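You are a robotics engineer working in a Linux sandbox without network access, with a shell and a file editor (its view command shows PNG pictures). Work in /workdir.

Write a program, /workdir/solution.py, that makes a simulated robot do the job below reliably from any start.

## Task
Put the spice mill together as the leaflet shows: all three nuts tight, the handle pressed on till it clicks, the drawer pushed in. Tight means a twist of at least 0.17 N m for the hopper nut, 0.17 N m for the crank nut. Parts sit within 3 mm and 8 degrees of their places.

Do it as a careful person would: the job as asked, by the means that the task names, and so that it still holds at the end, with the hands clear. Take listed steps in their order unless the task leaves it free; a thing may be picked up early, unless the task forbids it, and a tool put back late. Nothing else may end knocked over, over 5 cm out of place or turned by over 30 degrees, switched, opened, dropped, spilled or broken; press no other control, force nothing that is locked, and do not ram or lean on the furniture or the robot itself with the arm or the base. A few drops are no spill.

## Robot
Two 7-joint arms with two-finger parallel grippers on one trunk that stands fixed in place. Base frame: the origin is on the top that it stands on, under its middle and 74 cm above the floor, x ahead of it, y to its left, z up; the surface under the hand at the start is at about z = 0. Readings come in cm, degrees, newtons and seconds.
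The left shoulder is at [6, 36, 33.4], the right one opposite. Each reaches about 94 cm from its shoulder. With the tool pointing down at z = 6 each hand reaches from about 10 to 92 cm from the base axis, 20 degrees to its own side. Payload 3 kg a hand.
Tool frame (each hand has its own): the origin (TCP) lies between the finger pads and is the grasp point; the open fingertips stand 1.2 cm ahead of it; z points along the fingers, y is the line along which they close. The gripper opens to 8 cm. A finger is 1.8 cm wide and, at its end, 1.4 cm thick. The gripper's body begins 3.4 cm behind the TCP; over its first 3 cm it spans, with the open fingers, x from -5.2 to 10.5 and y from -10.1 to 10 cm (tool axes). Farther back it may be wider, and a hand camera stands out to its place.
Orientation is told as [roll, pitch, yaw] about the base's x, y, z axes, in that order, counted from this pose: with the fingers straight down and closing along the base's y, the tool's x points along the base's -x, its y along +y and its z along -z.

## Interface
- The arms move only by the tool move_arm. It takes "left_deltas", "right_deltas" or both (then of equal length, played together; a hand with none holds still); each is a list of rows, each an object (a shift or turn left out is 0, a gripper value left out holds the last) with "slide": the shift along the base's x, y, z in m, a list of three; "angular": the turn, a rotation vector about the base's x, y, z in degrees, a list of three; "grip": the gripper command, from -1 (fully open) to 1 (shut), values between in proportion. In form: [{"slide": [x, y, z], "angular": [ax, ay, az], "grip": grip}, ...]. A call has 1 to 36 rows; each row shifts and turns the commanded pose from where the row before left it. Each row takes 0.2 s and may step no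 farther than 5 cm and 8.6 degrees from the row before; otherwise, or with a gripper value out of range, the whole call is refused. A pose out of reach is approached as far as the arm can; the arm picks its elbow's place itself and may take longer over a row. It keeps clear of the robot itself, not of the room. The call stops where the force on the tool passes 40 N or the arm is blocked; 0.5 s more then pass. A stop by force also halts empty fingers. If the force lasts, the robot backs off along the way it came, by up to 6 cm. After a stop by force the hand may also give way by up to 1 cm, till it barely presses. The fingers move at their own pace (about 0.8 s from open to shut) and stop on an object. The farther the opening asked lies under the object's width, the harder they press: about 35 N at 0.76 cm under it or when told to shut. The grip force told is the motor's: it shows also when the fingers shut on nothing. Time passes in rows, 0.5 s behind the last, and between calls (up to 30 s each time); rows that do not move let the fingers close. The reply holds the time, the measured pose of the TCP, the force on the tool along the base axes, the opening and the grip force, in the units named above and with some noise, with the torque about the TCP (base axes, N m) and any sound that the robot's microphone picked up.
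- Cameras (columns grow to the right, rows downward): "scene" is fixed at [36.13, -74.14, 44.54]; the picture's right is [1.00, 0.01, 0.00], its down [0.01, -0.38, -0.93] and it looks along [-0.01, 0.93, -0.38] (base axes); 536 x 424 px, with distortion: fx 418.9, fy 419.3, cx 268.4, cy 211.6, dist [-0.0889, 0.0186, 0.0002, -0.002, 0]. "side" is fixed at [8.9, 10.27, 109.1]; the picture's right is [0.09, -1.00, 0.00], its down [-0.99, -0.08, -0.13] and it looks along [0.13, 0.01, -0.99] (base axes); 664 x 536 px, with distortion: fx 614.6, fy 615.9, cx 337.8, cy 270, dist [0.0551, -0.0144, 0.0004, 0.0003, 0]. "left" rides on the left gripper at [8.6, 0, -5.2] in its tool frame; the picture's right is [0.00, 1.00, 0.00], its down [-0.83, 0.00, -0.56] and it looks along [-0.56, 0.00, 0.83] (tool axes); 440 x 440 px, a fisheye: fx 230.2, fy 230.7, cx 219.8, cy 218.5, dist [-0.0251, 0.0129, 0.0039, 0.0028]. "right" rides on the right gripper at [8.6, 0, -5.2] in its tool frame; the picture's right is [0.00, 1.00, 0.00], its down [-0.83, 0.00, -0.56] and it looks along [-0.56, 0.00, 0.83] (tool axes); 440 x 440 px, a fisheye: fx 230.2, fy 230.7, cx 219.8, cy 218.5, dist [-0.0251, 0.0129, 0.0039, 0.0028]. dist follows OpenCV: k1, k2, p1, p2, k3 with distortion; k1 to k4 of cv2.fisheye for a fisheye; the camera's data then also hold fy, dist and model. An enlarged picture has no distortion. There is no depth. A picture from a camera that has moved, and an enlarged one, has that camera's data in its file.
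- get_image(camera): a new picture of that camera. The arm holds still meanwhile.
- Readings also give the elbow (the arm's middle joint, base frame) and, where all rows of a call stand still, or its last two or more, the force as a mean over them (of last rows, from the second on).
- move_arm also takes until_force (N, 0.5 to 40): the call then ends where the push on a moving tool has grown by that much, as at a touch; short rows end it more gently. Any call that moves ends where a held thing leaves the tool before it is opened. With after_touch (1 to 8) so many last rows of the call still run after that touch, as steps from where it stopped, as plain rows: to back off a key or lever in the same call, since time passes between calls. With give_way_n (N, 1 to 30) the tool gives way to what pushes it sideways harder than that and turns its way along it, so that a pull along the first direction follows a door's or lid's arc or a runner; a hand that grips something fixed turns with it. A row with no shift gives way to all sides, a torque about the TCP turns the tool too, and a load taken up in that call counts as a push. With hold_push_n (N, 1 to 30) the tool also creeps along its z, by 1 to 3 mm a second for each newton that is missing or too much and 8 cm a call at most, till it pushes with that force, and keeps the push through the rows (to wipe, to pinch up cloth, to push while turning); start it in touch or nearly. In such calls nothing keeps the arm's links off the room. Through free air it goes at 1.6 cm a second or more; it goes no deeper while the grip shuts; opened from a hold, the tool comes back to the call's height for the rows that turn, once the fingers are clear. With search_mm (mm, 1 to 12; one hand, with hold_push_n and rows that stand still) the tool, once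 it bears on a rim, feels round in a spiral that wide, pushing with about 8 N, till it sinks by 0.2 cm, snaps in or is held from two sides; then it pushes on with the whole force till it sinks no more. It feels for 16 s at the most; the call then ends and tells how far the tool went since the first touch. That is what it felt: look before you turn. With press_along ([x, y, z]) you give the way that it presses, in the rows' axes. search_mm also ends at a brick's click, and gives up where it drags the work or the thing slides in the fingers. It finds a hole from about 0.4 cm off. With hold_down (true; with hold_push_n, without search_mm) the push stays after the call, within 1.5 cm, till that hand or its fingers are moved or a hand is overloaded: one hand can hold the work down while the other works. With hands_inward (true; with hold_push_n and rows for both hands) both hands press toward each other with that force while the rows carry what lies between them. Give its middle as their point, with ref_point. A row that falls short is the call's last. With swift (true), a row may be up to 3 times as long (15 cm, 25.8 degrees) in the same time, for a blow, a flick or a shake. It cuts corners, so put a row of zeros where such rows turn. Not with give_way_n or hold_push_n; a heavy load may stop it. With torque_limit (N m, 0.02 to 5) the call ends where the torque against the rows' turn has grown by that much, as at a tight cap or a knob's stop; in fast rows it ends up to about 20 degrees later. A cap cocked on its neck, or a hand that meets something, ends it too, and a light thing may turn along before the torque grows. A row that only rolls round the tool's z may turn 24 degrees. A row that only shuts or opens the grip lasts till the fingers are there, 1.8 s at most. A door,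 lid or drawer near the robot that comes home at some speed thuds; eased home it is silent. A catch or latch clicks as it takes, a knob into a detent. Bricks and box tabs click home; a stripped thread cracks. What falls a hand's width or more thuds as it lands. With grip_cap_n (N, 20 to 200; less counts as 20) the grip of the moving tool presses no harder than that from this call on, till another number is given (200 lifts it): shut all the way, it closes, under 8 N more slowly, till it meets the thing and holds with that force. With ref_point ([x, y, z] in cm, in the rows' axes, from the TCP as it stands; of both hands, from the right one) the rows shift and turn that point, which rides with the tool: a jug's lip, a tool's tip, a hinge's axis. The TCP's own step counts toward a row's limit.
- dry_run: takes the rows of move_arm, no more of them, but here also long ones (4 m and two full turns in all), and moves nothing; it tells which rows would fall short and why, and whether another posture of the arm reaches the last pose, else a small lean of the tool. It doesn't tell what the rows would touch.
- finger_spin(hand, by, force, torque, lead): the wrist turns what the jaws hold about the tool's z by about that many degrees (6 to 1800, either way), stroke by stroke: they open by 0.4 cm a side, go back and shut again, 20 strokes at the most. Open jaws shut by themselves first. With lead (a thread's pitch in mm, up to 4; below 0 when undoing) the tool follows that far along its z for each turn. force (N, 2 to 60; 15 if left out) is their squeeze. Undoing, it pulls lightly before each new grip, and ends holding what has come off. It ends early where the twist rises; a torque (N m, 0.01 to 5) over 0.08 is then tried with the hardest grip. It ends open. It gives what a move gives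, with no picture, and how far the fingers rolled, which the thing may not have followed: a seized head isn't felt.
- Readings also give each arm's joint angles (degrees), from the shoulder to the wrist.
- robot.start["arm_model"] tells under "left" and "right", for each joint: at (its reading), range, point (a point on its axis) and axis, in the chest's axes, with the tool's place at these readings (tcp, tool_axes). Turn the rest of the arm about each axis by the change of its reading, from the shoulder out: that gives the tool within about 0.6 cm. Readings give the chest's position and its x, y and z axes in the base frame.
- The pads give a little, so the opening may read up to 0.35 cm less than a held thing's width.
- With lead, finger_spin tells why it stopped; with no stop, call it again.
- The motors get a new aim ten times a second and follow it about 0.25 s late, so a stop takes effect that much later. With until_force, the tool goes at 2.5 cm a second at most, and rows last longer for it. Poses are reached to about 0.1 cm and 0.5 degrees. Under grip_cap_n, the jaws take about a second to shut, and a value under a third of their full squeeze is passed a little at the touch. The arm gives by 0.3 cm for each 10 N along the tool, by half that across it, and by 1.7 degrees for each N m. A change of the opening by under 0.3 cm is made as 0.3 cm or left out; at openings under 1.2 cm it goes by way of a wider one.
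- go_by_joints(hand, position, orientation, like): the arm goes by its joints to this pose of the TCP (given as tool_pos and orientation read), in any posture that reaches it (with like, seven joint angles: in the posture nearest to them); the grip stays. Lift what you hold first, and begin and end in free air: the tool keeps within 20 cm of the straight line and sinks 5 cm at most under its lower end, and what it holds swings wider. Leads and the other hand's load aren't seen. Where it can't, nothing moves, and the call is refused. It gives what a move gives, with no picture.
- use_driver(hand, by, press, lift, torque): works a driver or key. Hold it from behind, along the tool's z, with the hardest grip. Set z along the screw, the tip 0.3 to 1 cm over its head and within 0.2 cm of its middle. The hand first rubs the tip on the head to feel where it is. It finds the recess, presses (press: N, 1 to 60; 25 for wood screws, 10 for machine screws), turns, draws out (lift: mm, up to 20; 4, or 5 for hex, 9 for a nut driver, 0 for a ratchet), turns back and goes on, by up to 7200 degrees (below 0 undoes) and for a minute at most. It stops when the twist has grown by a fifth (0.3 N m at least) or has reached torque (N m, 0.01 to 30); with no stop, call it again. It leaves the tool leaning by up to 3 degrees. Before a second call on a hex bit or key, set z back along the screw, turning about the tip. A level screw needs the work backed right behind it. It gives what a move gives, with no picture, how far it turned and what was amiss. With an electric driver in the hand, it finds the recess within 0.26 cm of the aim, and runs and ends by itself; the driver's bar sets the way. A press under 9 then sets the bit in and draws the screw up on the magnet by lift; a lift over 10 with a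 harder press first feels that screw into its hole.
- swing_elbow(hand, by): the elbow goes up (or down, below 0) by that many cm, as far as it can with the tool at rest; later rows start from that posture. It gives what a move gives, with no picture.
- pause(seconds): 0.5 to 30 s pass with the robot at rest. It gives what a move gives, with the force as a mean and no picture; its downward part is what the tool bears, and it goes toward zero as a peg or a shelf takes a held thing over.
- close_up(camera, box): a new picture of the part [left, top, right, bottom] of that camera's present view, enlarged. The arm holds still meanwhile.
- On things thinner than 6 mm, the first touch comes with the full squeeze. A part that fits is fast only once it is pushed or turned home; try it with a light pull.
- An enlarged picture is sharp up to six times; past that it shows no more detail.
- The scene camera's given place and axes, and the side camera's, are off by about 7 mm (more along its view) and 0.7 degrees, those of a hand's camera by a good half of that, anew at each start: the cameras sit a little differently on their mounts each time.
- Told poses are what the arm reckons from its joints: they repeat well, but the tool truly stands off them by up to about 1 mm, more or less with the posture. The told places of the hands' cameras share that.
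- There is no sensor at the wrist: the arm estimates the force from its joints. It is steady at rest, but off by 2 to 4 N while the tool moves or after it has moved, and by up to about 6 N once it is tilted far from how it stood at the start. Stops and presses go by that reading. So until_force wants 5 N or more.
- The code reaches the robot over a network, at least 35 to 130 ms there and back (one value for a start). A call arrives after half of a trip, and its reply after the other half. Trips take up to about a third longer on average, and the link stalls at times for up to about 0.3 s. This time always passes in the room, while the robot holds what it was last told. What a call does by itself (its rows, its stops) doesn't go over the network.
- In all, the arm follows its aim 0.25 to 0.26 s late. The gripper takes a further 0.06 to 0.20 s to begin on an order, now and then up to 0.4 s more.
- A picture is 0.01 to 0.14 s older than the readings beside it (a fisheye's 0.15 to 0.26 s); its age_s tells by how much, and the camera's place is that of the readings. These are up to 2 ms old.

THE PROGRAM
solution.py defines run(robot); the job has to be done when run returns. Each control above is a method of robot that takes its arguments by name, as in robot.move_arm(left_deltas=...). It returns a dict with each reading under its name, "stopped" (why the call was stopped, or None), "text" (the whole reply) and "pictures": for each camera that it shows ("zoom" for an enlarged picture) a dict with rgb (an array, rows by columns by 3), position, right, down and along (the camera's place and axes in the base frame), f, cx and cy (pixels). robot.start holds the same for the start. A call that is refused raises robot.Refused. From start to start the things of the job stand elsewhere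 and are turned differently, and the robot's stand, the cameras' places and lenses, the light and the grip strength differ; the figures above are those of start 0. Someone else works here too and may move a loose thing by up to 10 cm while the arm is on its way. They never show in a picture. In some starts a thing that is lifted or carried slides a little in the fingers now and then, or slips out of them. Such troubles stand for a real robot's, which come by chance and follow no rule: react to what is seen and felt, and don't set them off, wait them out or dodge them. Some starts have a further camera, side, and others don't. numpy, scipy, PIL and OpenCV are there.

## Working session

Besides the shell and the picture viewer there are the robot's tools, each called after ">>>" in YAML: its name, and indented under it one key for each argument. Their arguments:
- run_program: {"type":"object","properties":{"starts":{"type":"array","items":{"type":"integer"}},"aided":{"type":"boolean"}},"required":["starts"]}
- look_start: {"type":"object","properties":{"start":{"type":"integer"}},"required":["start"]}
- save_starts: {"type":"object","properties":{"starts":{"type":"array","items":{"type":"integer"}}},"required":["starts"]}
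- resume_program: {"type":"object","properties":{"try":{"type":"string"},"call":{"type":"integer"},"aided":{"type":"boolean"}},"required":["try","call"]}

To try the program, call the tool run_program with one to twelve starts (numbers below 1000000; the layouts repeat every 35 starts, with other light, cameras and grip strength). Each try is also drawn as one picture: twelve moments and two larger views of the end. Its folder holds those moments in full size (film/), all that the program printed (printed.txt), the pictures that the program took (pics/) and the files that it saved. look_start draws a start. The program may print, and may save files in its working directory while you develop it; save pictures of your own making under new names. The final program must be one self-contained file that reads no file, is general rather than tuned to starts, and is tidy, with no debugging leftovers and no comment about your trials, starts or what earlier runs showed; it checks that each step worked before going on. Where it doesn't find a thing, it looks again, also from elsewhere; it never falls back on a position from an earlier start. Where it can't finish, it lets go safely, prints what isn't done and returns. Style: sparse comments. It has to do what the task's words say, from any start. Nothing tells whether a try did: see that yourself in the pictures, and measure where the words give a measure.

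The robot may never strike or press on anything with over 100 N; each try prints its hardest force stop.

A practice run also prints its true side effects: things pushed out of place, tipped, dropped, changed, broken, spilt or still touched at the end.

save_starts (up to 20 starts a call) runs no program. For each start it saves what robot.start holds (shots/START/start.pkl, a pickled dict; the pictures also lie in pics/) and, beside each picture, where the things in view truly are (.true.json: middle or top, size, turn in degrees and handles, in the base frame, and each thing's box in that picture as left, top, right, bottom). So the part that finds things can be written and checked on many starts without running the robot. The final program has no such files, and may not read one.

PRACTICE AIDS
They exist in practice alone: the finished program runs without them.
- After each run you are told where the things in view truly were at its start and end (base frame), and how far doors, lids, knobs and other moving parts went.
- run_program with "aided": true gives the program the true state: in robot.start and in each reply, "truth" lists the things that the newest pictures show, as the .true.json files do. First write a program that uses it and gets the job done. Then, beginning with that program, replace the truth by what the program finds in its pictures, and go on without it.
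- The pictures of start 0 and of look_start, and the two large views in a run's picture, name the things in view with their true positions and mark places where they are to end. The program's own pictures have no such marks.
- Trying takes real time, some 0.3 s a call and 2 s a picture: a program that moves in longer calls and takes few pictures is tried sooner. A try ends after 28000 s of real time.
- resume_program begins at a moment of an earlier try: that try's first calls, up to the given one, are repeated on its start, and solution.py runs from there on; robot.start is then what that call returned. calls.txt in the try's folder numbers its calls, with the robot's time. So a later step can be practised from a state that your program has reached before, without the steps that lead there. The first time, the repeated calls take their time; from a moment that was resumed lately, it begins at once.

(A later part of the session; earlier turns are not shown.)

>>> run_program:
  starts: [317,319,320,321,322,323,324,325,327,328,330,331]

```text
start 317: the program ran to its end; ended at 1799 s after 1137 calls; force stops 0; side effects: none; picture: runs/079_start317/film.png
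truly, at the start (base frame, cm): spice mill case middle [39.3, 19.1, 5.3], turned 117.0 degrees; burr spindle middle [42.1, 38.2, 6.2], turned -129.0 degrees; burr ring middle [44.4, 56.5, 1.2], turned 96.0 degrees; mill hopper middle [18.3, 45.0, 2.3], turned 179.0 degrees; spindle collar middle [24.2, 55.7, 0.6], turned -68.0 degrees; mill crank middle [20.7, -32.0, 1.2], turned -78.0 degrees; mill drawer middle [23.3, -3.7, 1.9], turned -96.0 degrees; hopper nut middle [7.5, -12.2, 0.7], turned 105.0 degrees; hopper nut middle [25.6, 12.1, 0.7], turned 161.0 degrees; crank nut middle [34.5, 4.6, 1.0], turned 166.0 degrees; crank handle middle [32.8, -15.2, 1.3], turned -138.0 degrees; mill leaflet middle [62.4, 5.0, 13.3], turned -87.0 degrees; spindle holder middle [42.1, 38.2, 0.9], turned -129.0 degrees
truly, at the end (base frame, cm): spice mill case middle [27.3, 17.0, 5.3], turned 115.0 degrees; burr spindle middle [27.3, 17.0, 10.8], turned 108.0 degrees; burr ring middle [27.3, 17.0, 8.2], turned -4.0 degrees; mill hopper middle [27.3, 17.0, 10.9], turned 115.0 degrees; spindle collar middle [27.3, 17.0, 13.7], turned 121.0 degrees; mill crank middle [25.7, 20.3, 15.5], turned 115.0 degrees; mill drawer middle [29.3, 17.8, 2.9], turned 115.0 degrees; hopper nut middle [24.3, 23.5, 9.7], turned -151.0 degrees; hopper nut middle [30.4, 10.5, 9.7], turned 146.0 degrees; crank nut middle [27.3, 17.1, 16.1], turned 115.0 degrees; crank handle middle [24.2, 23.6, 16.8], turned 39.0 degrees
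trying again: the hopper nut is not where it was
solution.py:1964: UserWarning: Gimbal lock detected. Setting third angle to zero since it is not possible to uniquely determine all angles.
  helper.travel(q, back(T, 6))
the spice mill is together

start 319: the program ran to its end; ended at 1540 s after 1096 calls; force stops 0; side effects: none; picture: runs/079_start319/film.png
truly, at the start (base frame, cm): spice mill case middle [36.2, 0.4, 5.3], turned -88.0 degrees; burr spindle middle [47.9, 12.7, 6.2], turned -89.0 degrees; burr ring middle [34.9, 26.4, 1.2], turned 90.0 degrees; mill hopper middle [23.3, 22.1, 2.3], turned 88.0 degrees; spindle collar middle [47.1, 30.3, 0.6], turned 138.0 degrees; mill crank middle [43.6, -21.3, 1.2], turned -110.0 degrees; mill drawer middle [15.8, -0.7, 1.9], turned -110.0 degrees; hopper nut middle [47.7, -5.4, 0.7], turned -115.0 degrees; hopper nut middle [17.9, -13.8, 0.7], turned -33.0 degrees; crank nut middle [34.5, -30.6, 1.0], turned 136.0 degrees; crank handle middle [33.3, -13.0, 1.3], turned 85.0 degrees; mill leaflet middle [61.6, -13.5, 13.3], turned -93.0 degrees; spindle holder middle [47.9, 12.7, 0.9], turned -89.0 degrees
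truly, at the end (base frame, cm): spice mill case middle [36.0, 0.6, 5.3], turned -91.0 degrees; burr spindle middle [36.0, 0.6, 10.8], turned -97.0 degrees; burr ring middle [36.1, 0.6, 8.2], turned 89.0 degrees; mill hopper middle [36.0, 0.6, 10.9], turned 89.0 degrees; spindle collar middle [36.0, 0.6, 13.7], turned 10.0 degrees; mill crank middle [36.0, -3.0, 15.5], turned -90.0 degrees; mill drawer middle [33.9, 0.7, 2.9], turned -91.0 degrees; hopper nut middle [36.1, 7.8, 9.7], turned 168.0 degrees; hopper nut middle [35.9, -6.6, 9.7], turned -12.0 degrees; crank nut middle [36.0, 0.6, 16.1], turned -38.0 degrees; crank handle middle [36.0, -6.6, 16.9], turned -100.0 degrees
the spice mill is together

start 320: the program ran to its end; ended at 1466 s after 1004 calls; force stops 0; side effects: none; picture: runs/079_start320/film.png
truly, at the start (base frame, cm): spice mill case middle [40.2, 5.2, 5.3], turned -42.0 degrees; burr spindle middle [38.2, 25.5, 6.2], turned -76.0 degrees; burr ring middle [21.6, 18.4, 1.2], turned -147.0 degrees; mill hopper middle [52.1, 43.5, 2.3], turned -173.0 degrees; spindle collar middle [24.1, 25.2, 0.6], turned 20.0 degrees; mill crank middle [27.2, -34.7, 1.2], turned 12.0 degrees; mill drawer middle [31.5, -18.0, 1.9], turned 174.0 degrees; hopper nut middle [43.0, -16.9, 0.7], turned -107.0 degrees; hopper nut middle [20.0, -27.5, 0.7], turned -16.0 degrees; crank nut middle [24.8, -2.4, 1.0], turned -74.0 degrees; crank handle middle [7.6, -13.0, 1.3], turned 54.0 degrees; mill leaflet middle [64.0, 4.0, 13.3], turned -92.0 degrees; spindle holder middle [38.2, 25.5, 0.9], turned -76.0 degrees
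truly, at the end (base frame, cm): spice mill case middle [40.1, 5.2, 5.3], turned -44.0 degrees; burr spindle middle [40.1, 5.2, 10.8], turned -144.0 degrees; burr ring middle [40.1, 5.2, 8.2], turned -44.0 degrees; mill hopper middle [40.1, 5.2, 10.9], turned 136.0 degrees; spindle collar middle [40.1, 5.2, 13.7], turned -175.0 degrees; mill crank middle [42.7, 2.6, 15.5], turned -45.0 degrees; mill drawer middle [38.6, 3.6, 2.9], turned -44.0 degrees; hopper nut middle [34.9, 10.2, 9.7], turned -112.0 degrees; hopper nut middle [45.3, 0.2, 9.7], turned 32.0 degrees; crank nut middle [40.2, 5.2, 16.1], turned -53.0 degrees; crank handle middle [45.2, 0.1, 16.9], turned -73.0 degrees
solution.py:1964: UserWarning: Gimbal lock detected. Setting third angle to zero since it is not possible to uniquely determine all angles.
  helper.travel(q, back(T, 6))
the spice mill is together

start 321: the program ran to its end; ended at 1691 s after 1130 calls; force stops 0; side effects: none; picture: runs/079_start321/film.png
truly, at the start (base frame, cm): spice mill case middle [35.0, -3.4, 5.3], turned -90.0 degrees; burr spindle middle [38.1, 17.9, 6.2], turned -108.0 degrees; burr ring middle [41.9, 27.3, 1.2], turned -146.0 degrees; mill hopper middle [12.3, 14.4, 2.3], turned 140.0 degrees; spindle collar middle [17.2, -4.1, 0.6], turned -48.0 degrees; mill crank middle [20.2, -47.5, 1.2], turned 169.0 degrees; mill drawer middle [45.0, -23.7, 1.9], turned -15.0 degrees; hopper nut middle [22.9, -39.4, 0.7], turned -38.0 degrees; hopper nut middle [5.0, -21.3, 0.7], turned -102.0 degrees; crank nut middle [34.1, -33.7, 1.0], turned 87.0 degrees; crank handle middle [18.1, -17.3, 1.3], turned 1.0 degrees; mill leaflet middle [64.0, -8.9, 13.3], turned -92.0 degrees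; spindle holder middle [38.1, 17.9, 0.9], turned -108.0 degrees
truly, at the end (base frame, cm): spice mill case middle [34.6, -3.5, 5.3], turned -93.0 degrees; burr spindle middle [34.6, -3.6, 10.8], turned -100.0 degrees; burr ring middle [34.6, -3.5, 8.2], turned -153.0 degrees; mill hopper middle [34.6, -3.6, 10.9], turned 87.0 degrees; spindle collar middle [34.6, -3.7, 13.7], turned -71.0 degrees; mill crank middle [34.4, -7.3, 15.5], turned -94.0 degrees; mill drawer middle [32.4, -3.5, 2.9], turned -92.0 degrees; hopper nut middle [34.9, 3.7, 9.7], turned 7.0 degrees; hopper nut middle [34.2, -10.7, 9.7], turned 176.0 degrees; crank nut middle [34.6, -3.7, 16.1], turned -129.0 degrees; crank handle middle [34.2, -10.9, 16.8], turned -10.0 degrees
trying again: the crank nut slipped out of the fingers
the spice mill is together

start 322: the program ran to its end; ended at 1639 s after 1178 calls; force stops 1, the hardest at 40 N; side effects: none; picture: runs/079_start322/film.png
truly, at the start (base frame, cm): spice mill case middle [35.0, -13.4, 5.3], turned -90.0 degrees; burr spindle middle [32.3, 0.9, 6.2], turned -91.0 degrees; burr ring middle [48.1, -8.7, 1.2], turned -154.0 degrees; mill hopper middle [19.4, 10.6, 2.3], turned 75.0 degrees; spindle collar middle [40.1, 16.3, 0.6], turned 33.0 degrees; mill crank middle [46.9, -51.7, 1.2], turned 171.0 degrees; mill drawer middle [36.8, -36.4, 1.9], turned 35.0 degrees; hopper nut middle [15.8, -14.9, 0.7], turned -50.0 degrees; hopper nut middle [24.2, -6.9, 0.7], turned -60.0 degrees; crank nut middle [28.6, -62.0, 1.0], turned -116.0 degrees; crank handle middle [20.3, -51.2, 1.3], turned -100.0 degrees; mill leaflet middle [63.6, -9.8, 13.3], turned -87.0 degrees; spindle holder middle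 [32.3, 0.9, 0.9], turned -91.0 degrees
truly, at the end (base frame, cm): spice mill case middle [34.9, -13.2, 5.3], turned -94.0 degrees; burr spindle middle [35.0, -13.3, 10.8], turned -102.0 degrees; burr ring middle [35.0, -13.2, 8.2], turned 146.0 degrees; mill hopper middle [35.0, -13.3, 10.9], turned 86.0 degrees; spindle collar middle [35.0, -13.3, 13.7], turned -46.0 degrees; mill crank middle [34.7, -16.9, 15.5], turned -95.0 degrees; mill drawer middle [32.8, -13.0, 2.9], turned -94.0 degrees; hopper nut middle [34.4, -20.4, 9.7], turned -130.0 degrees; hopper nut middle [35.4, -6.0, 9.7], turned -142.0 degrees; crank nut middle [35.0, -13.4, 16.1], turned 130.0 degrees; crank handle middle [34.4, -20.5, 16.8], turned -46.0 degrees
trying again: the hopper nut slipped out of the fingers
trying again: the crank nut slipped out of the fingers
trying again: the fingers do not get to the handle
trying again: the drawer is not where it was
the spice mill is together

start 323: the program ran to its end; ended at 1405 s after 1036 calls; force stops 0; side effects: none; picture: runs/079_start323/film.png
truly, at the start (base frame, cm): spice mill case middle [34.3, 8.5, 5.3], turned -82.0 degrees; burr spindle middle [28.1, 28.6, 6.2], turned -91.0 degrees; burr ring middle [30.6, 50.7, 1.2], turned -39.0 degrees; mill hopper middle [13.7, 5.1, 2.3], turned 86.0 degrees; spindle collar middle [46.8, 20.7, 0.6], turned -117.0 degrees; mill crank middle [54.1, -27.7, 1.2], turned 158.0 degrees; mill drawer middle [31.4, -19.6, 1.9], turned 159.0 degrees; hopper nut middle [3.5, -7.3, 0.7], turned -80.0 degrees; hopper nut middle [19.8, -7.6, 0.7], turned 24.0 degrees; crank nut middle [21.5, -13.9, 1.0], turned 51.0 degrees; crank handle middle [42.8, -17.7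, 1.3], turned 79.0 degrees; mill leaflet middle [61.3, 2.9, 13.3], turned -93.0 degrees; spindle holder middle [28.1, 28.6, 0.9], turned -91.0 degrees
truly, at the end (base frame, cm): spice mill case middle [34.2, 8.7, 5.3], turned -84.0 degrees; burr spindle middle [34.1, 8.7, 10.8], turned -92.0 degrees; burr ring middle [34.2, 8.7, 8.2], turned -84.0 degrees; mill hopper middle [34.1, 8.8, 10.9], turned 95.0 degrees; spindle collar middle [34.1, 8.7, 13.7], turned 102.0 degrees; mill crank middle [34.5, 5.1, 15.5], turned -84.0 degrees; mill drawer middle [32.0, 8.4, 2.9], turned -84.0 degrees; hopper nut middle [33.5, 15.9, 9.7], turned -89.0 degrees; hopper nut middle [34.9, 1.5, 9.7], turned -44.0 degrees; crank nut middle [34.2, 8.7, 16.1], turned -126.0 degrees; crank handle middle [34.9, 1.6, 16.9], turned -91.0 degrees
trying again: the hopper slipped out of the fingers
the spice mill is together

start 324: the program ran to its end; ended at 1507 s after 1078 calls; force stops 0; side effects: none; picture: runs/079_start324/film.png
truly, at the start (base frame, cm): spice mill case middle [39.4, 4.1, 5.3], turned -91.0 degrees; burr spindle middle [28.0, 27.0, 6.2], turned -80.0 degrees; burr ring middle [61.5, 24.9, 1.2], turned 96.0 degrees; mill hopper middle [15.7, 5.1, 2.3], turned -93.0 degrees; spindle collar middle [39.3, 27.2, 0.6], turned 18.0 degrees; mill crank middle [27.0, -12.3, 1.2], turned -116.0 degrees; mill drawer middle [39.4, -14.0, 1.9], turned -83.0 degrees; hopper nut middle [9.3, -18.0, 0.7], turned -53.0 degrees; hopper nut middle [26.0, 7.7, 0.7], turned -170.0 degrees; crank nut middle [40.5, -27.2, 1.0], turned -145.0 degrees; crank handle middle [20.2, -24.5, 1.3], turned 174.0 degrees; mill leaflet middle [59.9, -3.8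, 13.3], turned -85.0 degrees; spindle holder middle [28.0, 27.0, 0.9], turned -80.0 degrees
truly, at the end (base frame, cm): spice mill case middle [39.1, 4.0, 5.3], turned -91.0 degrees; burr spindle middle [39.1, 3.9, 10.8], turned 169.0 degrees; burr ring middle [39.0, 4.0, 8.2], turned -32.0 degrees; mill hopper middle [39.1, 3.9, 10.9], turned -91.0 degrees; spindle collar middle [39.1, 3.9, 13.7], turned -94.0 degrees; mill crank middle [38.9, 0.3, 15.5], turned -93.0 degrees; mill drawer middle [36.9, 4.0, 2.9], turned -91.0 degrees; hopper nut middle [38.9, -3.2, 9.7], turned -58.0 degrees; hopper nut middle [39.3, 11.2, 9.7], turned 130.0 degrees; crank nut middle [39.1, 3.8, 16.1], turned -71.0 degrees; crank handle middle [38.7, -3.4, 16.8], turned 56.0 degrees
solution.py:1964: UserWarning: Gimbal lock detected. Setting third angle to zero since it is not possible to uniquely determine all angles.
  helper.travel(q, back(T, 6))
the spice mill is together

start 325: the program ran to its end; ended at 1406 s after 1008 calls; force stops 0; side effects: none; picture: runs/079_start325/film.png
truly, at the start (base frame, cm): spice mill case middle [40.3, -1.8, 5.3], turned 6.0 degrees; burr spindle middle [48.1, 26.9, 6.2], turned -90.0 degrees; burr ring middle [38.1, 15.1, 1.2], turned -43.0 degrees; mill hopper middle [20.8, 24.3, 2.3], turned 73.0 degrees; spindle collar middle [34.3, 41.7, 0.6], turned -74.0 degrees; mill crank middle [24.7, 2.2, 1.2], turned 109.0 degrees; mill drawer middle [37.3, -22.9, 1.9], turned -21.0 degrees; hopper nut middle [25.5, -7.4, 0.7], turned 21.0 degrees; hopper nut middle [39.7, -33.8, 0.7], turned -103.0 degrees; crank nut middle [11.2, 6.6, 1.0], turned 74.0 degrees; crank handle middle [22.8, -23.7, 1.3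], turned -70.0 degrees; mill leaflet middle [64.1, 9.0, 13.3], turned -88.0 degrees; spindle holder middle [48.1, 26.9, 0.9], turned -90.0 degrees
truly, at the end (base frame, cm): spice mill case middle [40.2, -1.8, 5.3], turned 6.0 degrees; burr spindle middle [40.3, -1.8, 10.8], turned -1.0 degrees; burr ring middle [40.2, -1.8, 8.2], turned -114.0 degrees; mill hopper middle [40.3, -1.9, 10.9], turned -174.0 degrees; spindle collar middle [40.3, -1.8, 13.7], turned 136.0 degrees; mill crank middle [43.9, -1.3, 15.5], turned 8.0 degrees; mill drawer middle [40.5, -3.9, 2.9], turned 6.0 degrees; hopper nut middle [33.1, -2.5, 9.7], turned -25.0 degrees; hopper nut middle [47.4, -1.1, 9.7], turned -89.0 degrees; crank nut middle [40.3, -1.8, 16.1], turned -96.0 degrees; crank handle middle [47.5, -0.8, 16.8], turned -63.0 degrees
trying again: the burr ring is not where it was
trying again: the crank does not point along the case
the spice mill is together

start 327: the program ran to its end; ended at 1374 s after 990 calls; force stops 0; side effects: none; picture: runs/079_start327/film.png
truly, at the start (base frame, cm): spice mill case middle [39.9, -2.1, 5.3], turned 67.0 degrees; burr spindle middle [38.5, 15.5, 6.2], turned -101.0 degrees; burr ring middle [50.6, 21.6, 1.2], turned -175.0 degrees; mill hopper middle [27.4, 24.3, 2.3], turned 96.0 degrees; spindle collar middle [53.5, 38.6, 0.6], turned 177.0 degrees; mill crank middle [22.7, -35.1, 1.2], turned -130.0 degrees; mill drawer middle [37.9, -30.9, 1.9], turned -49.0 degrees; hopper nut middle [24.6, 1.0, 0.7], turned 27.0 degrees; hopper nut middle [28.4, -50.1, 0.7], turned 105.0 degrees; crank nut middle [20.7, -12.9, 1.0], turned 25.0 degrees; crank handle middle [50.0, -16.9, 1.3], turned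 -8.0 degrees; mill leaflet middle [63.8, -4.5, 13.3], turned -88.0 degrees; spindle holder middle [38.5, 15.5, 0.9], turned -101.0 degrees
truly, at the end (base frame, cm): spice mill case middle [32.0, -0.2, 5.3], turned 68.0 degrees; burr spindle middle [32.0, -0.2, 10.8], turned 60.0 degrees; burr ring middle [32.0, -0.2, 8.2], turned 69.0 degrees; mill hopper middle [32.0, -0.3, 10.9], turned 68.0 degrees; spindle collar middle [32.0, -0.2, 13.7], turned -1.0 degrees; mill crank middle [33.3, 3.1, 15.5], turned 69.0 degrees; mill drawer middle [34.0, -1.0, 2.9], turned 68.0 degrees; hopper nut middle [34.7, 6.5, 9.7], turned 30.0 degrees; hopper nut middle [29.3, -6.9, 9.7], turned 161.0 degrees; crank nut middle [32.0, -0.2, 16.1], turned -33.0 degrees; crank handle middle [34.6, 6.5, 16.9], turned 16.0 degrees
solution.py:1964: UserWarning: Gimbal lock detected. Setting third angle to zero since it is not possible to uniquely determine all angles.
  helper.travel(q, back(T, 6))
the spice mill is together

start 328: the program ran to its end; ended at 1356 s after 943 calls; force stops 0; side effects: none; picture: runs/079_start328/film.png
truly, at the start (base frame, cm): spice mill case middle [28.2, 7.7, 5.3], turned 93.0 degrees; burr spindle middle [38.5, 30.0, 6.2], turned -110.0 degrees; burr ring middle [24.5, 24.8, 1.2], turned 80.0 degrees; mill hopper middle [28.3, 45.4, 2.3], turned -13.0 degrees; spindle collar middle [14.8, 19.8, 0.6], turned 57.0 degrees; mill crank middle [46.6, 1.1, 1.2], turned 16.0 degrees; mill drawer middle [35.7, -12.5, 1.9], turned 53.0 degrees; hopper nut middle [11.0, 7.0, 0.7], turned 90.0 degrees; hopper nut middle [39.7, 6.9, 0.7], turned -76.0 degrees; crank nut middle [17.6, -4.8, 1.0], turned 39.0 degrees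; crank handle middle [19.3, -11.9, 1.3], turned 19.0 degrees; mill leaflet middle [63.1, 6.2, 13.3], turned -90.0 degrees; spindle holder middle [38.5, 30.0, 0.9], turned -110.0 degrees
truly, at the end (base frame, cm): spice mill case middle [28.1, 7.7, 5.3], turned 93.0 degrees; burr spindle middle [28.1, 7.7, 10.8], turned -6.0 degrees; burr ring middle [28.0, 7.7, 8.2], turned -27.0 degrees; mill hopper middle [28.1, 7.6, 10.9], turned -87.0 degrees; spindle collar middle [28.1, 7.7, 13.7], turned 33.0 degrees; mill crank middle [27.9, 11.3, 15.5], turned 93.0 degrees; mill drawer middle [30.2, 7.7, 2.9], turned 93.0 degrees; hopper nut middle [27.7, 14.9, 9.7], turned 73.0 degrees; hopper nut middle [28.4, 0.5, 9.7], turned 149.0 degrees; crank nut middle [28.1, 7.7, 16.1], turned -64.0 degrees; crank handle middle [27.7, 14.9, 16.9], turned 28.0 degrees
trying again: the fingers do not get to the collar
solution.py:1964: UserWarning: Gimbal lock detected. Setting third angle to zero since it is not possible to uniquely determine all angles.
  helper.travel(q, back(T, 6))
trying again: the drawer is not where it was
the spice mill is together

start 330: the program ran to its end; ended at 1292 s after 931 calls; force stops 0; side effects: none; picture: runs/079_start330/film.png
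truly, at the start (base frame, cm): spice mill case middle [42.3, 4.1, 5.3], turned 93.0 degrees; burr spindle middle [40.2, 28.3, 6.2], turned -70.0 degrees; burr ring middle [34.0, 39.8, 1.2], turned -30.0 degrees; mill hopper middle [10.6, 19.2, 2.3], turned -146.0 degrees; spindle collar middle [47.5, 25.6, 0.6], turned -49.0 degrees; mill crank middle [27.8, 1.7, 1.2], turned 53.0 degrees; mill drawer middle [38.5, -25.9, 1.9], turned 107.0 degrees; hopper nut middle [41.3, -14.4, 0.7], turned -156.0 degrees; hopper nut middle [44.4, -9.8, 0.7], turned 7.0 degrees; crank nut middle [22.5, -29.6, 1.0], turned 7.0 degrees; crank handle middle [30.0, -36.5, 1.3], turned -177.0 degrees; mill leaflet middle [62.3, 8.3, 13.3], turned -89.0 degrees; spindle holder middle [40.2, 28.3, 0.9], turned -70.0 degrees
truly, at the end (base frame, cm): spice mill case middle [28.3, 4.1, 5.3], turned 94.0 degrees; burr spindle middle [28.3, 4.1, 10.8], turned -4.0 degrees; burr ring middle [28.2, 4.1, 8.2], turned -86.0 degrees; mill hopper middle [28.2, 4.1, 10.9], turned -86.0 degrees; spindle collar middle [28.3, 4.1, 13.7], turned -121.0 degrees; mill crank middle [28.0, 7.8, 15.5], turned 94.0 degrees; mill drawer middle [30.4, 4.3, 2.9], turned 94.0 degrees; hopper nut middle [28.7, -3.1, 9.7], turned -160.0 degrees; hopper nut middle [27.8, 11.3, 9.7], turned 32.0 degrees; crank nut middle [28.3, 4.2, 16.1], turned -87.0 degrees; crank handle middle [27.7, 11.3, 16.8], turned 23.0 degrees
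solution.py:1964: UserWarning: Gimbal lock detected. Setting third angle to zero since it is not possible to uniquely determine all angles.
  helper.travel(q, back(T, 6))
the spice mill is together

start 331: the program ran to its end; ended at 1453 s after 1009 calls; force stops 0; side effects: none; picture: runs/079_start331/film.png
truly, at the start (base frame, cm): spice mill case middle [21.3, -10.1, 5.3], turned 91.0 degrees; burr spindle middle [43.3, -4.8, 6.2], turned -66.0 degrees; burr ring middle [37.6, 15.7, 1.2], turned 46.0 degrees; mill hopper middle [11.6, 15.6, 2.3], turned 179.0 degrees; spindle collar middle [30.5, 21.7, 0.6], turned -172.0 degrees; mill crank middle [25.9, -42.7, 1.2], turned -98.0 degrees; mill drawer middle [39.4, -41.8, 1.9], turned 51.0 degrees; hopper nut middle [22.9, -33.3, 0.7], turned -45.0 degrees; hopper nut middle [37.3, -16.3, 0.7], turned 98.0 degrees; crank nut middle [16.8, -36.1, 1.0], turned -15.0 degrees; crank handle middle [28.7, -54.0, 1.3], turned -119.0 degrees; mill leaflet middle [63.6, -8.1, 13.3], turned -92.0 degrees; spindle holder middle [43.3, -4.8, 0.9], turned -66.0 degrees
truly, at the end (base frame, cm): spice mill case middle [27.6, -18.2, 5.3], turned 92.0 degrees; burr spindle middle [27.6, -18.2, 10.8], turned -6.0 degrees; burr ring middle [27.6, -18.2, 8.2], turned 31.0 degrees; mill hopper middle [27.6, -18.2, 10.9], turned -88.0 degrees; spindle collar middle [27.6, -18.2, 13.7], turned 161.0 degrees; mill crank middle [27.5, -14.6, 15.5], turned 92.0 degrees; mill drawer middle [29.8, -18.1, 2.9], turned 92.0 degrees; hopper nut middle [27.4, -11.0, 9.7], turned 42.0 degrees; hopper nut middle [27.8, -25.4, 9.7], turned 62.0 degrees; crank nut middle [27.6, -18.2, 16.1], turned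 -74.0 degrees; crank handle middle [27.4, -11.0, 16.9], turned 42.0 degrees
trying again: the hopper nut slipped out of the fingers
trying again: the hopper nut slipped out of the fingers
trying again: the right hand did not get there: out of reach
the spice mill is together
```

```bash
cd /workdir; ls; cmp solution.py bak/solution_079.py && echo same; wc -l solution.py; ls runs | tail -14; ls runs/079_start331
```

```text
bak
cal0.pkl
cal1.pkl
dims.pkl
pics
runs
shots
solution.py
src
src_old1
start0
tools
truth_all.json
v
same
2564 solution.py
078_start291
078_start294
079_start317
079_start319
079_start320
079_start321
079_start322
079_start323
079_start324
079_start325
079_start327
079_start328
079_start330
079_start331
calls.txt
film
film.png
pics
printed.txt
solution.py
```

```bash
cd /workdir; for d in runs/079_*; do echo "=== $d"; tail -n 25 $d/printed.txt; done
```

```text
=== runs/079_start317
trying again: the hopper nut is not where it was
solution.py:1964: UserWarning: Gimbal lock detected. Setting third angle to zero since it is not possible to uniquely determine all angles.
  helper.travel(q, back(T, 6))
the spice mill is together
=== runs/079_start319
the spice mill is together
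=== runs/079_start320
solution.py:1964: UserWarning: Gimbal lock detected. Setting third angle to zero since it is not possible to uniquely determine all angles.
  helper.travel(q, back(T, 6))
the spice mill is together
=== runs/079_start321
trying again: the crank nut slipped out of the fingers
the spice mill is together
=== runs/079_start322
trying again: the hopper nut slipped out of the fingers
trying again: the crank nut slipped out of the fingers
trying again: the fingers do not get to the handle
trying again: the drawer is not where it was
the spice mill is together
=== runs/079_start323
trying again: the hopper slipped out of the fingers
the spice mill is together
=== runs/079_start324
solution.py:1964: UserWarning: Gimbal lock detected. Setting third angle to zero since it is not possible to uniquely determine all angles.
  helper.travel(q, back(T, 6))
the spice mill is together
=== runs/079_start325
trying again: the burr ring is not where it was
trying again: the crank does not point along the case
the spice mill is together
=== runs/079_start327
solution.py:1964: UserWarning: Gimbal lock detected. Setting third angle to zero since it is not possible to uniquely determine all angles.
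  helper.travel(q, back(T, 6))
the spice mill is together
=== runs/079_start328
trying again: the fingers do not get to the collar
solution.py:1964: UserWarning: Gimbal lock detected. Setting third angle to zero since it is not possible to uniquely determine all angles.
  helper.travel(q, back(T, 6))
trying again: the drawer is not where it was
the spice mill is together
=== runs/079_start330
solution.py:1964: UserWarning: Gimbal lock detected. Setting third angle to zero since it is not possible to uniquely determine all angles.
  helper.travel(q, back(T, 6))
the spice mill is together
=== runs/079_start331
trying again: the hopper nut slipped out of the fingers
trying again: the hopper nut slipped out of the fingers
trying again: the right hand did not get there: out of reach
the spice mill is together
```

View /workdir/runs/079_start331/film.png

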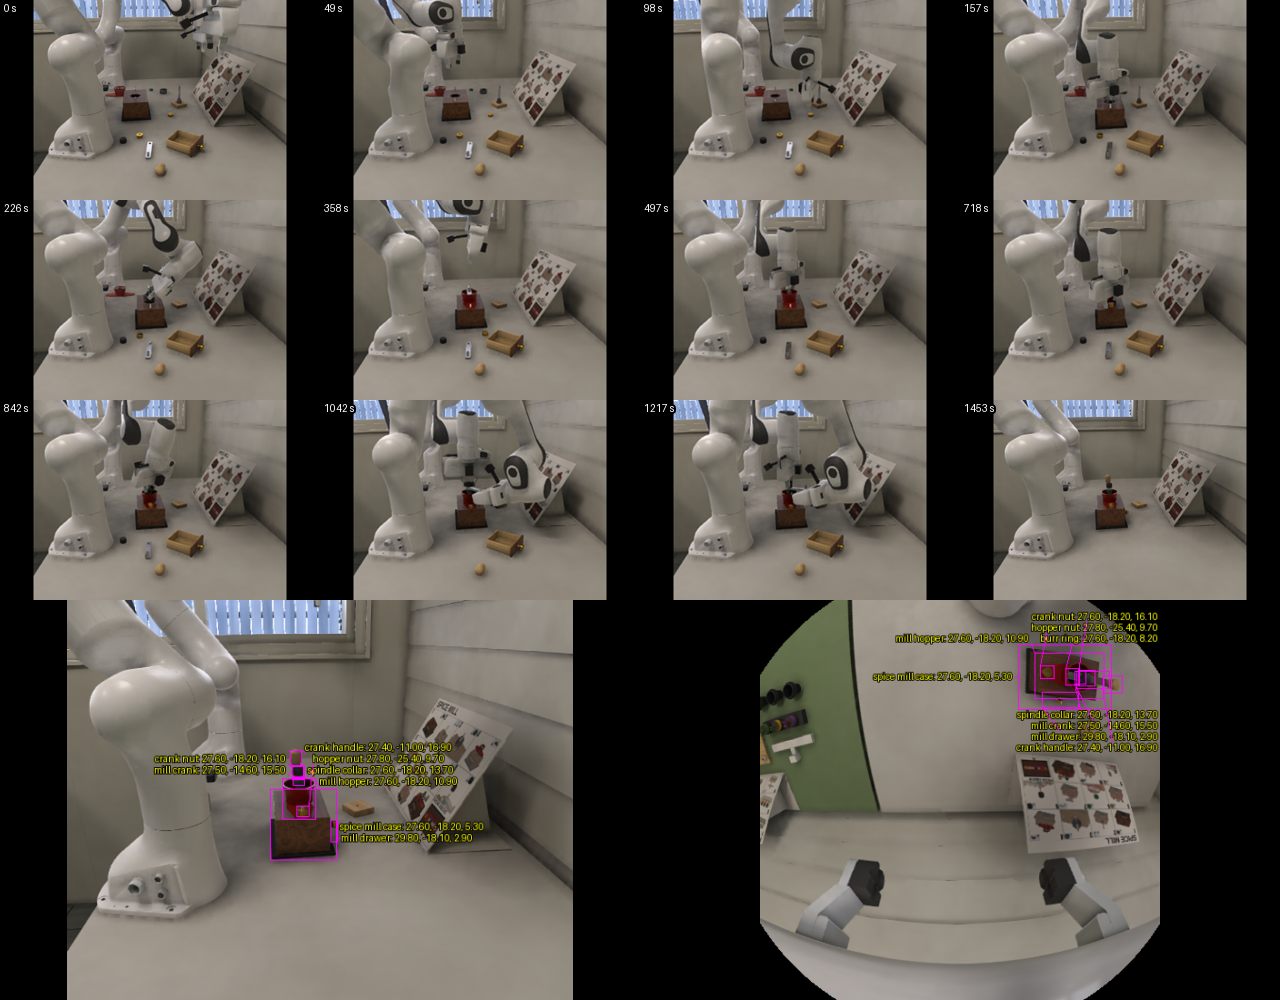

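```bash
cd /workdir; grep -n -i -E "tight|torque|twist" solution.py | head -60; echo; echo; grep -n -i -E "finger_spin" runs/079_start331/calls.txt | head -30
```

```text
180:        twisted = (q[..., 0] / 90) ** 4 + (q[..., 2] / 70) ** 2 + (q[..., 4] / 110) ** 2
181:        return twisted + 2 * near_limit.sum(-1) + stretched ** 2
1850:    def twists(grip):
1857:    # The twist reads noisily and the crank nut's joint is soft, so it has to be felt over several strokes.
1861:            stroke(1, min(2 * swing, nut.to_turn + 30), 15, torque_limit=0.7)
1866:        idle = twists(opening(3.4))
1867:        twist = twists(1) - idle
1868:        firm = firm + 1 if twist > 0.09 else max(firm - 1, 0)
1871:        nut.to_turn = 60 if twist < 0.06 else 20
1875:def jerk_tight(hand, centre, swing):
1876:    """Quick strokes, in which the pads strike the nut's corners, twist harder than the grip can in slow ones.
1907:    tight = run_down(hand, nut, reach_round(hand, nut, strokes), strokes[3])
1910:    jerks = 7 * sum(tight and grip < weak for weak in (36, 29))
1912:        jerks -= jerk_tight(hand, reach_round(hand, nut, strokes), strokes[3])
1915:    if height == np.inf and not tight:
1917:    if not tight or height > 0.3:
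1918:        raise Failed(f'the {nut.kind.name} is not tight on its seat')
1993:    """Swings the crank by its nut, the way that tightens, till it points along the case."""
2489:    ('first hopper nut tight', 'hopper nut', fit_hopper_nut),
2490:    ('second hopper nut tight', 'hopper nut 2', fit_hopper_nut),
2493:    ('crank nut tight', 'crank nut', fit_crank_nut),
```

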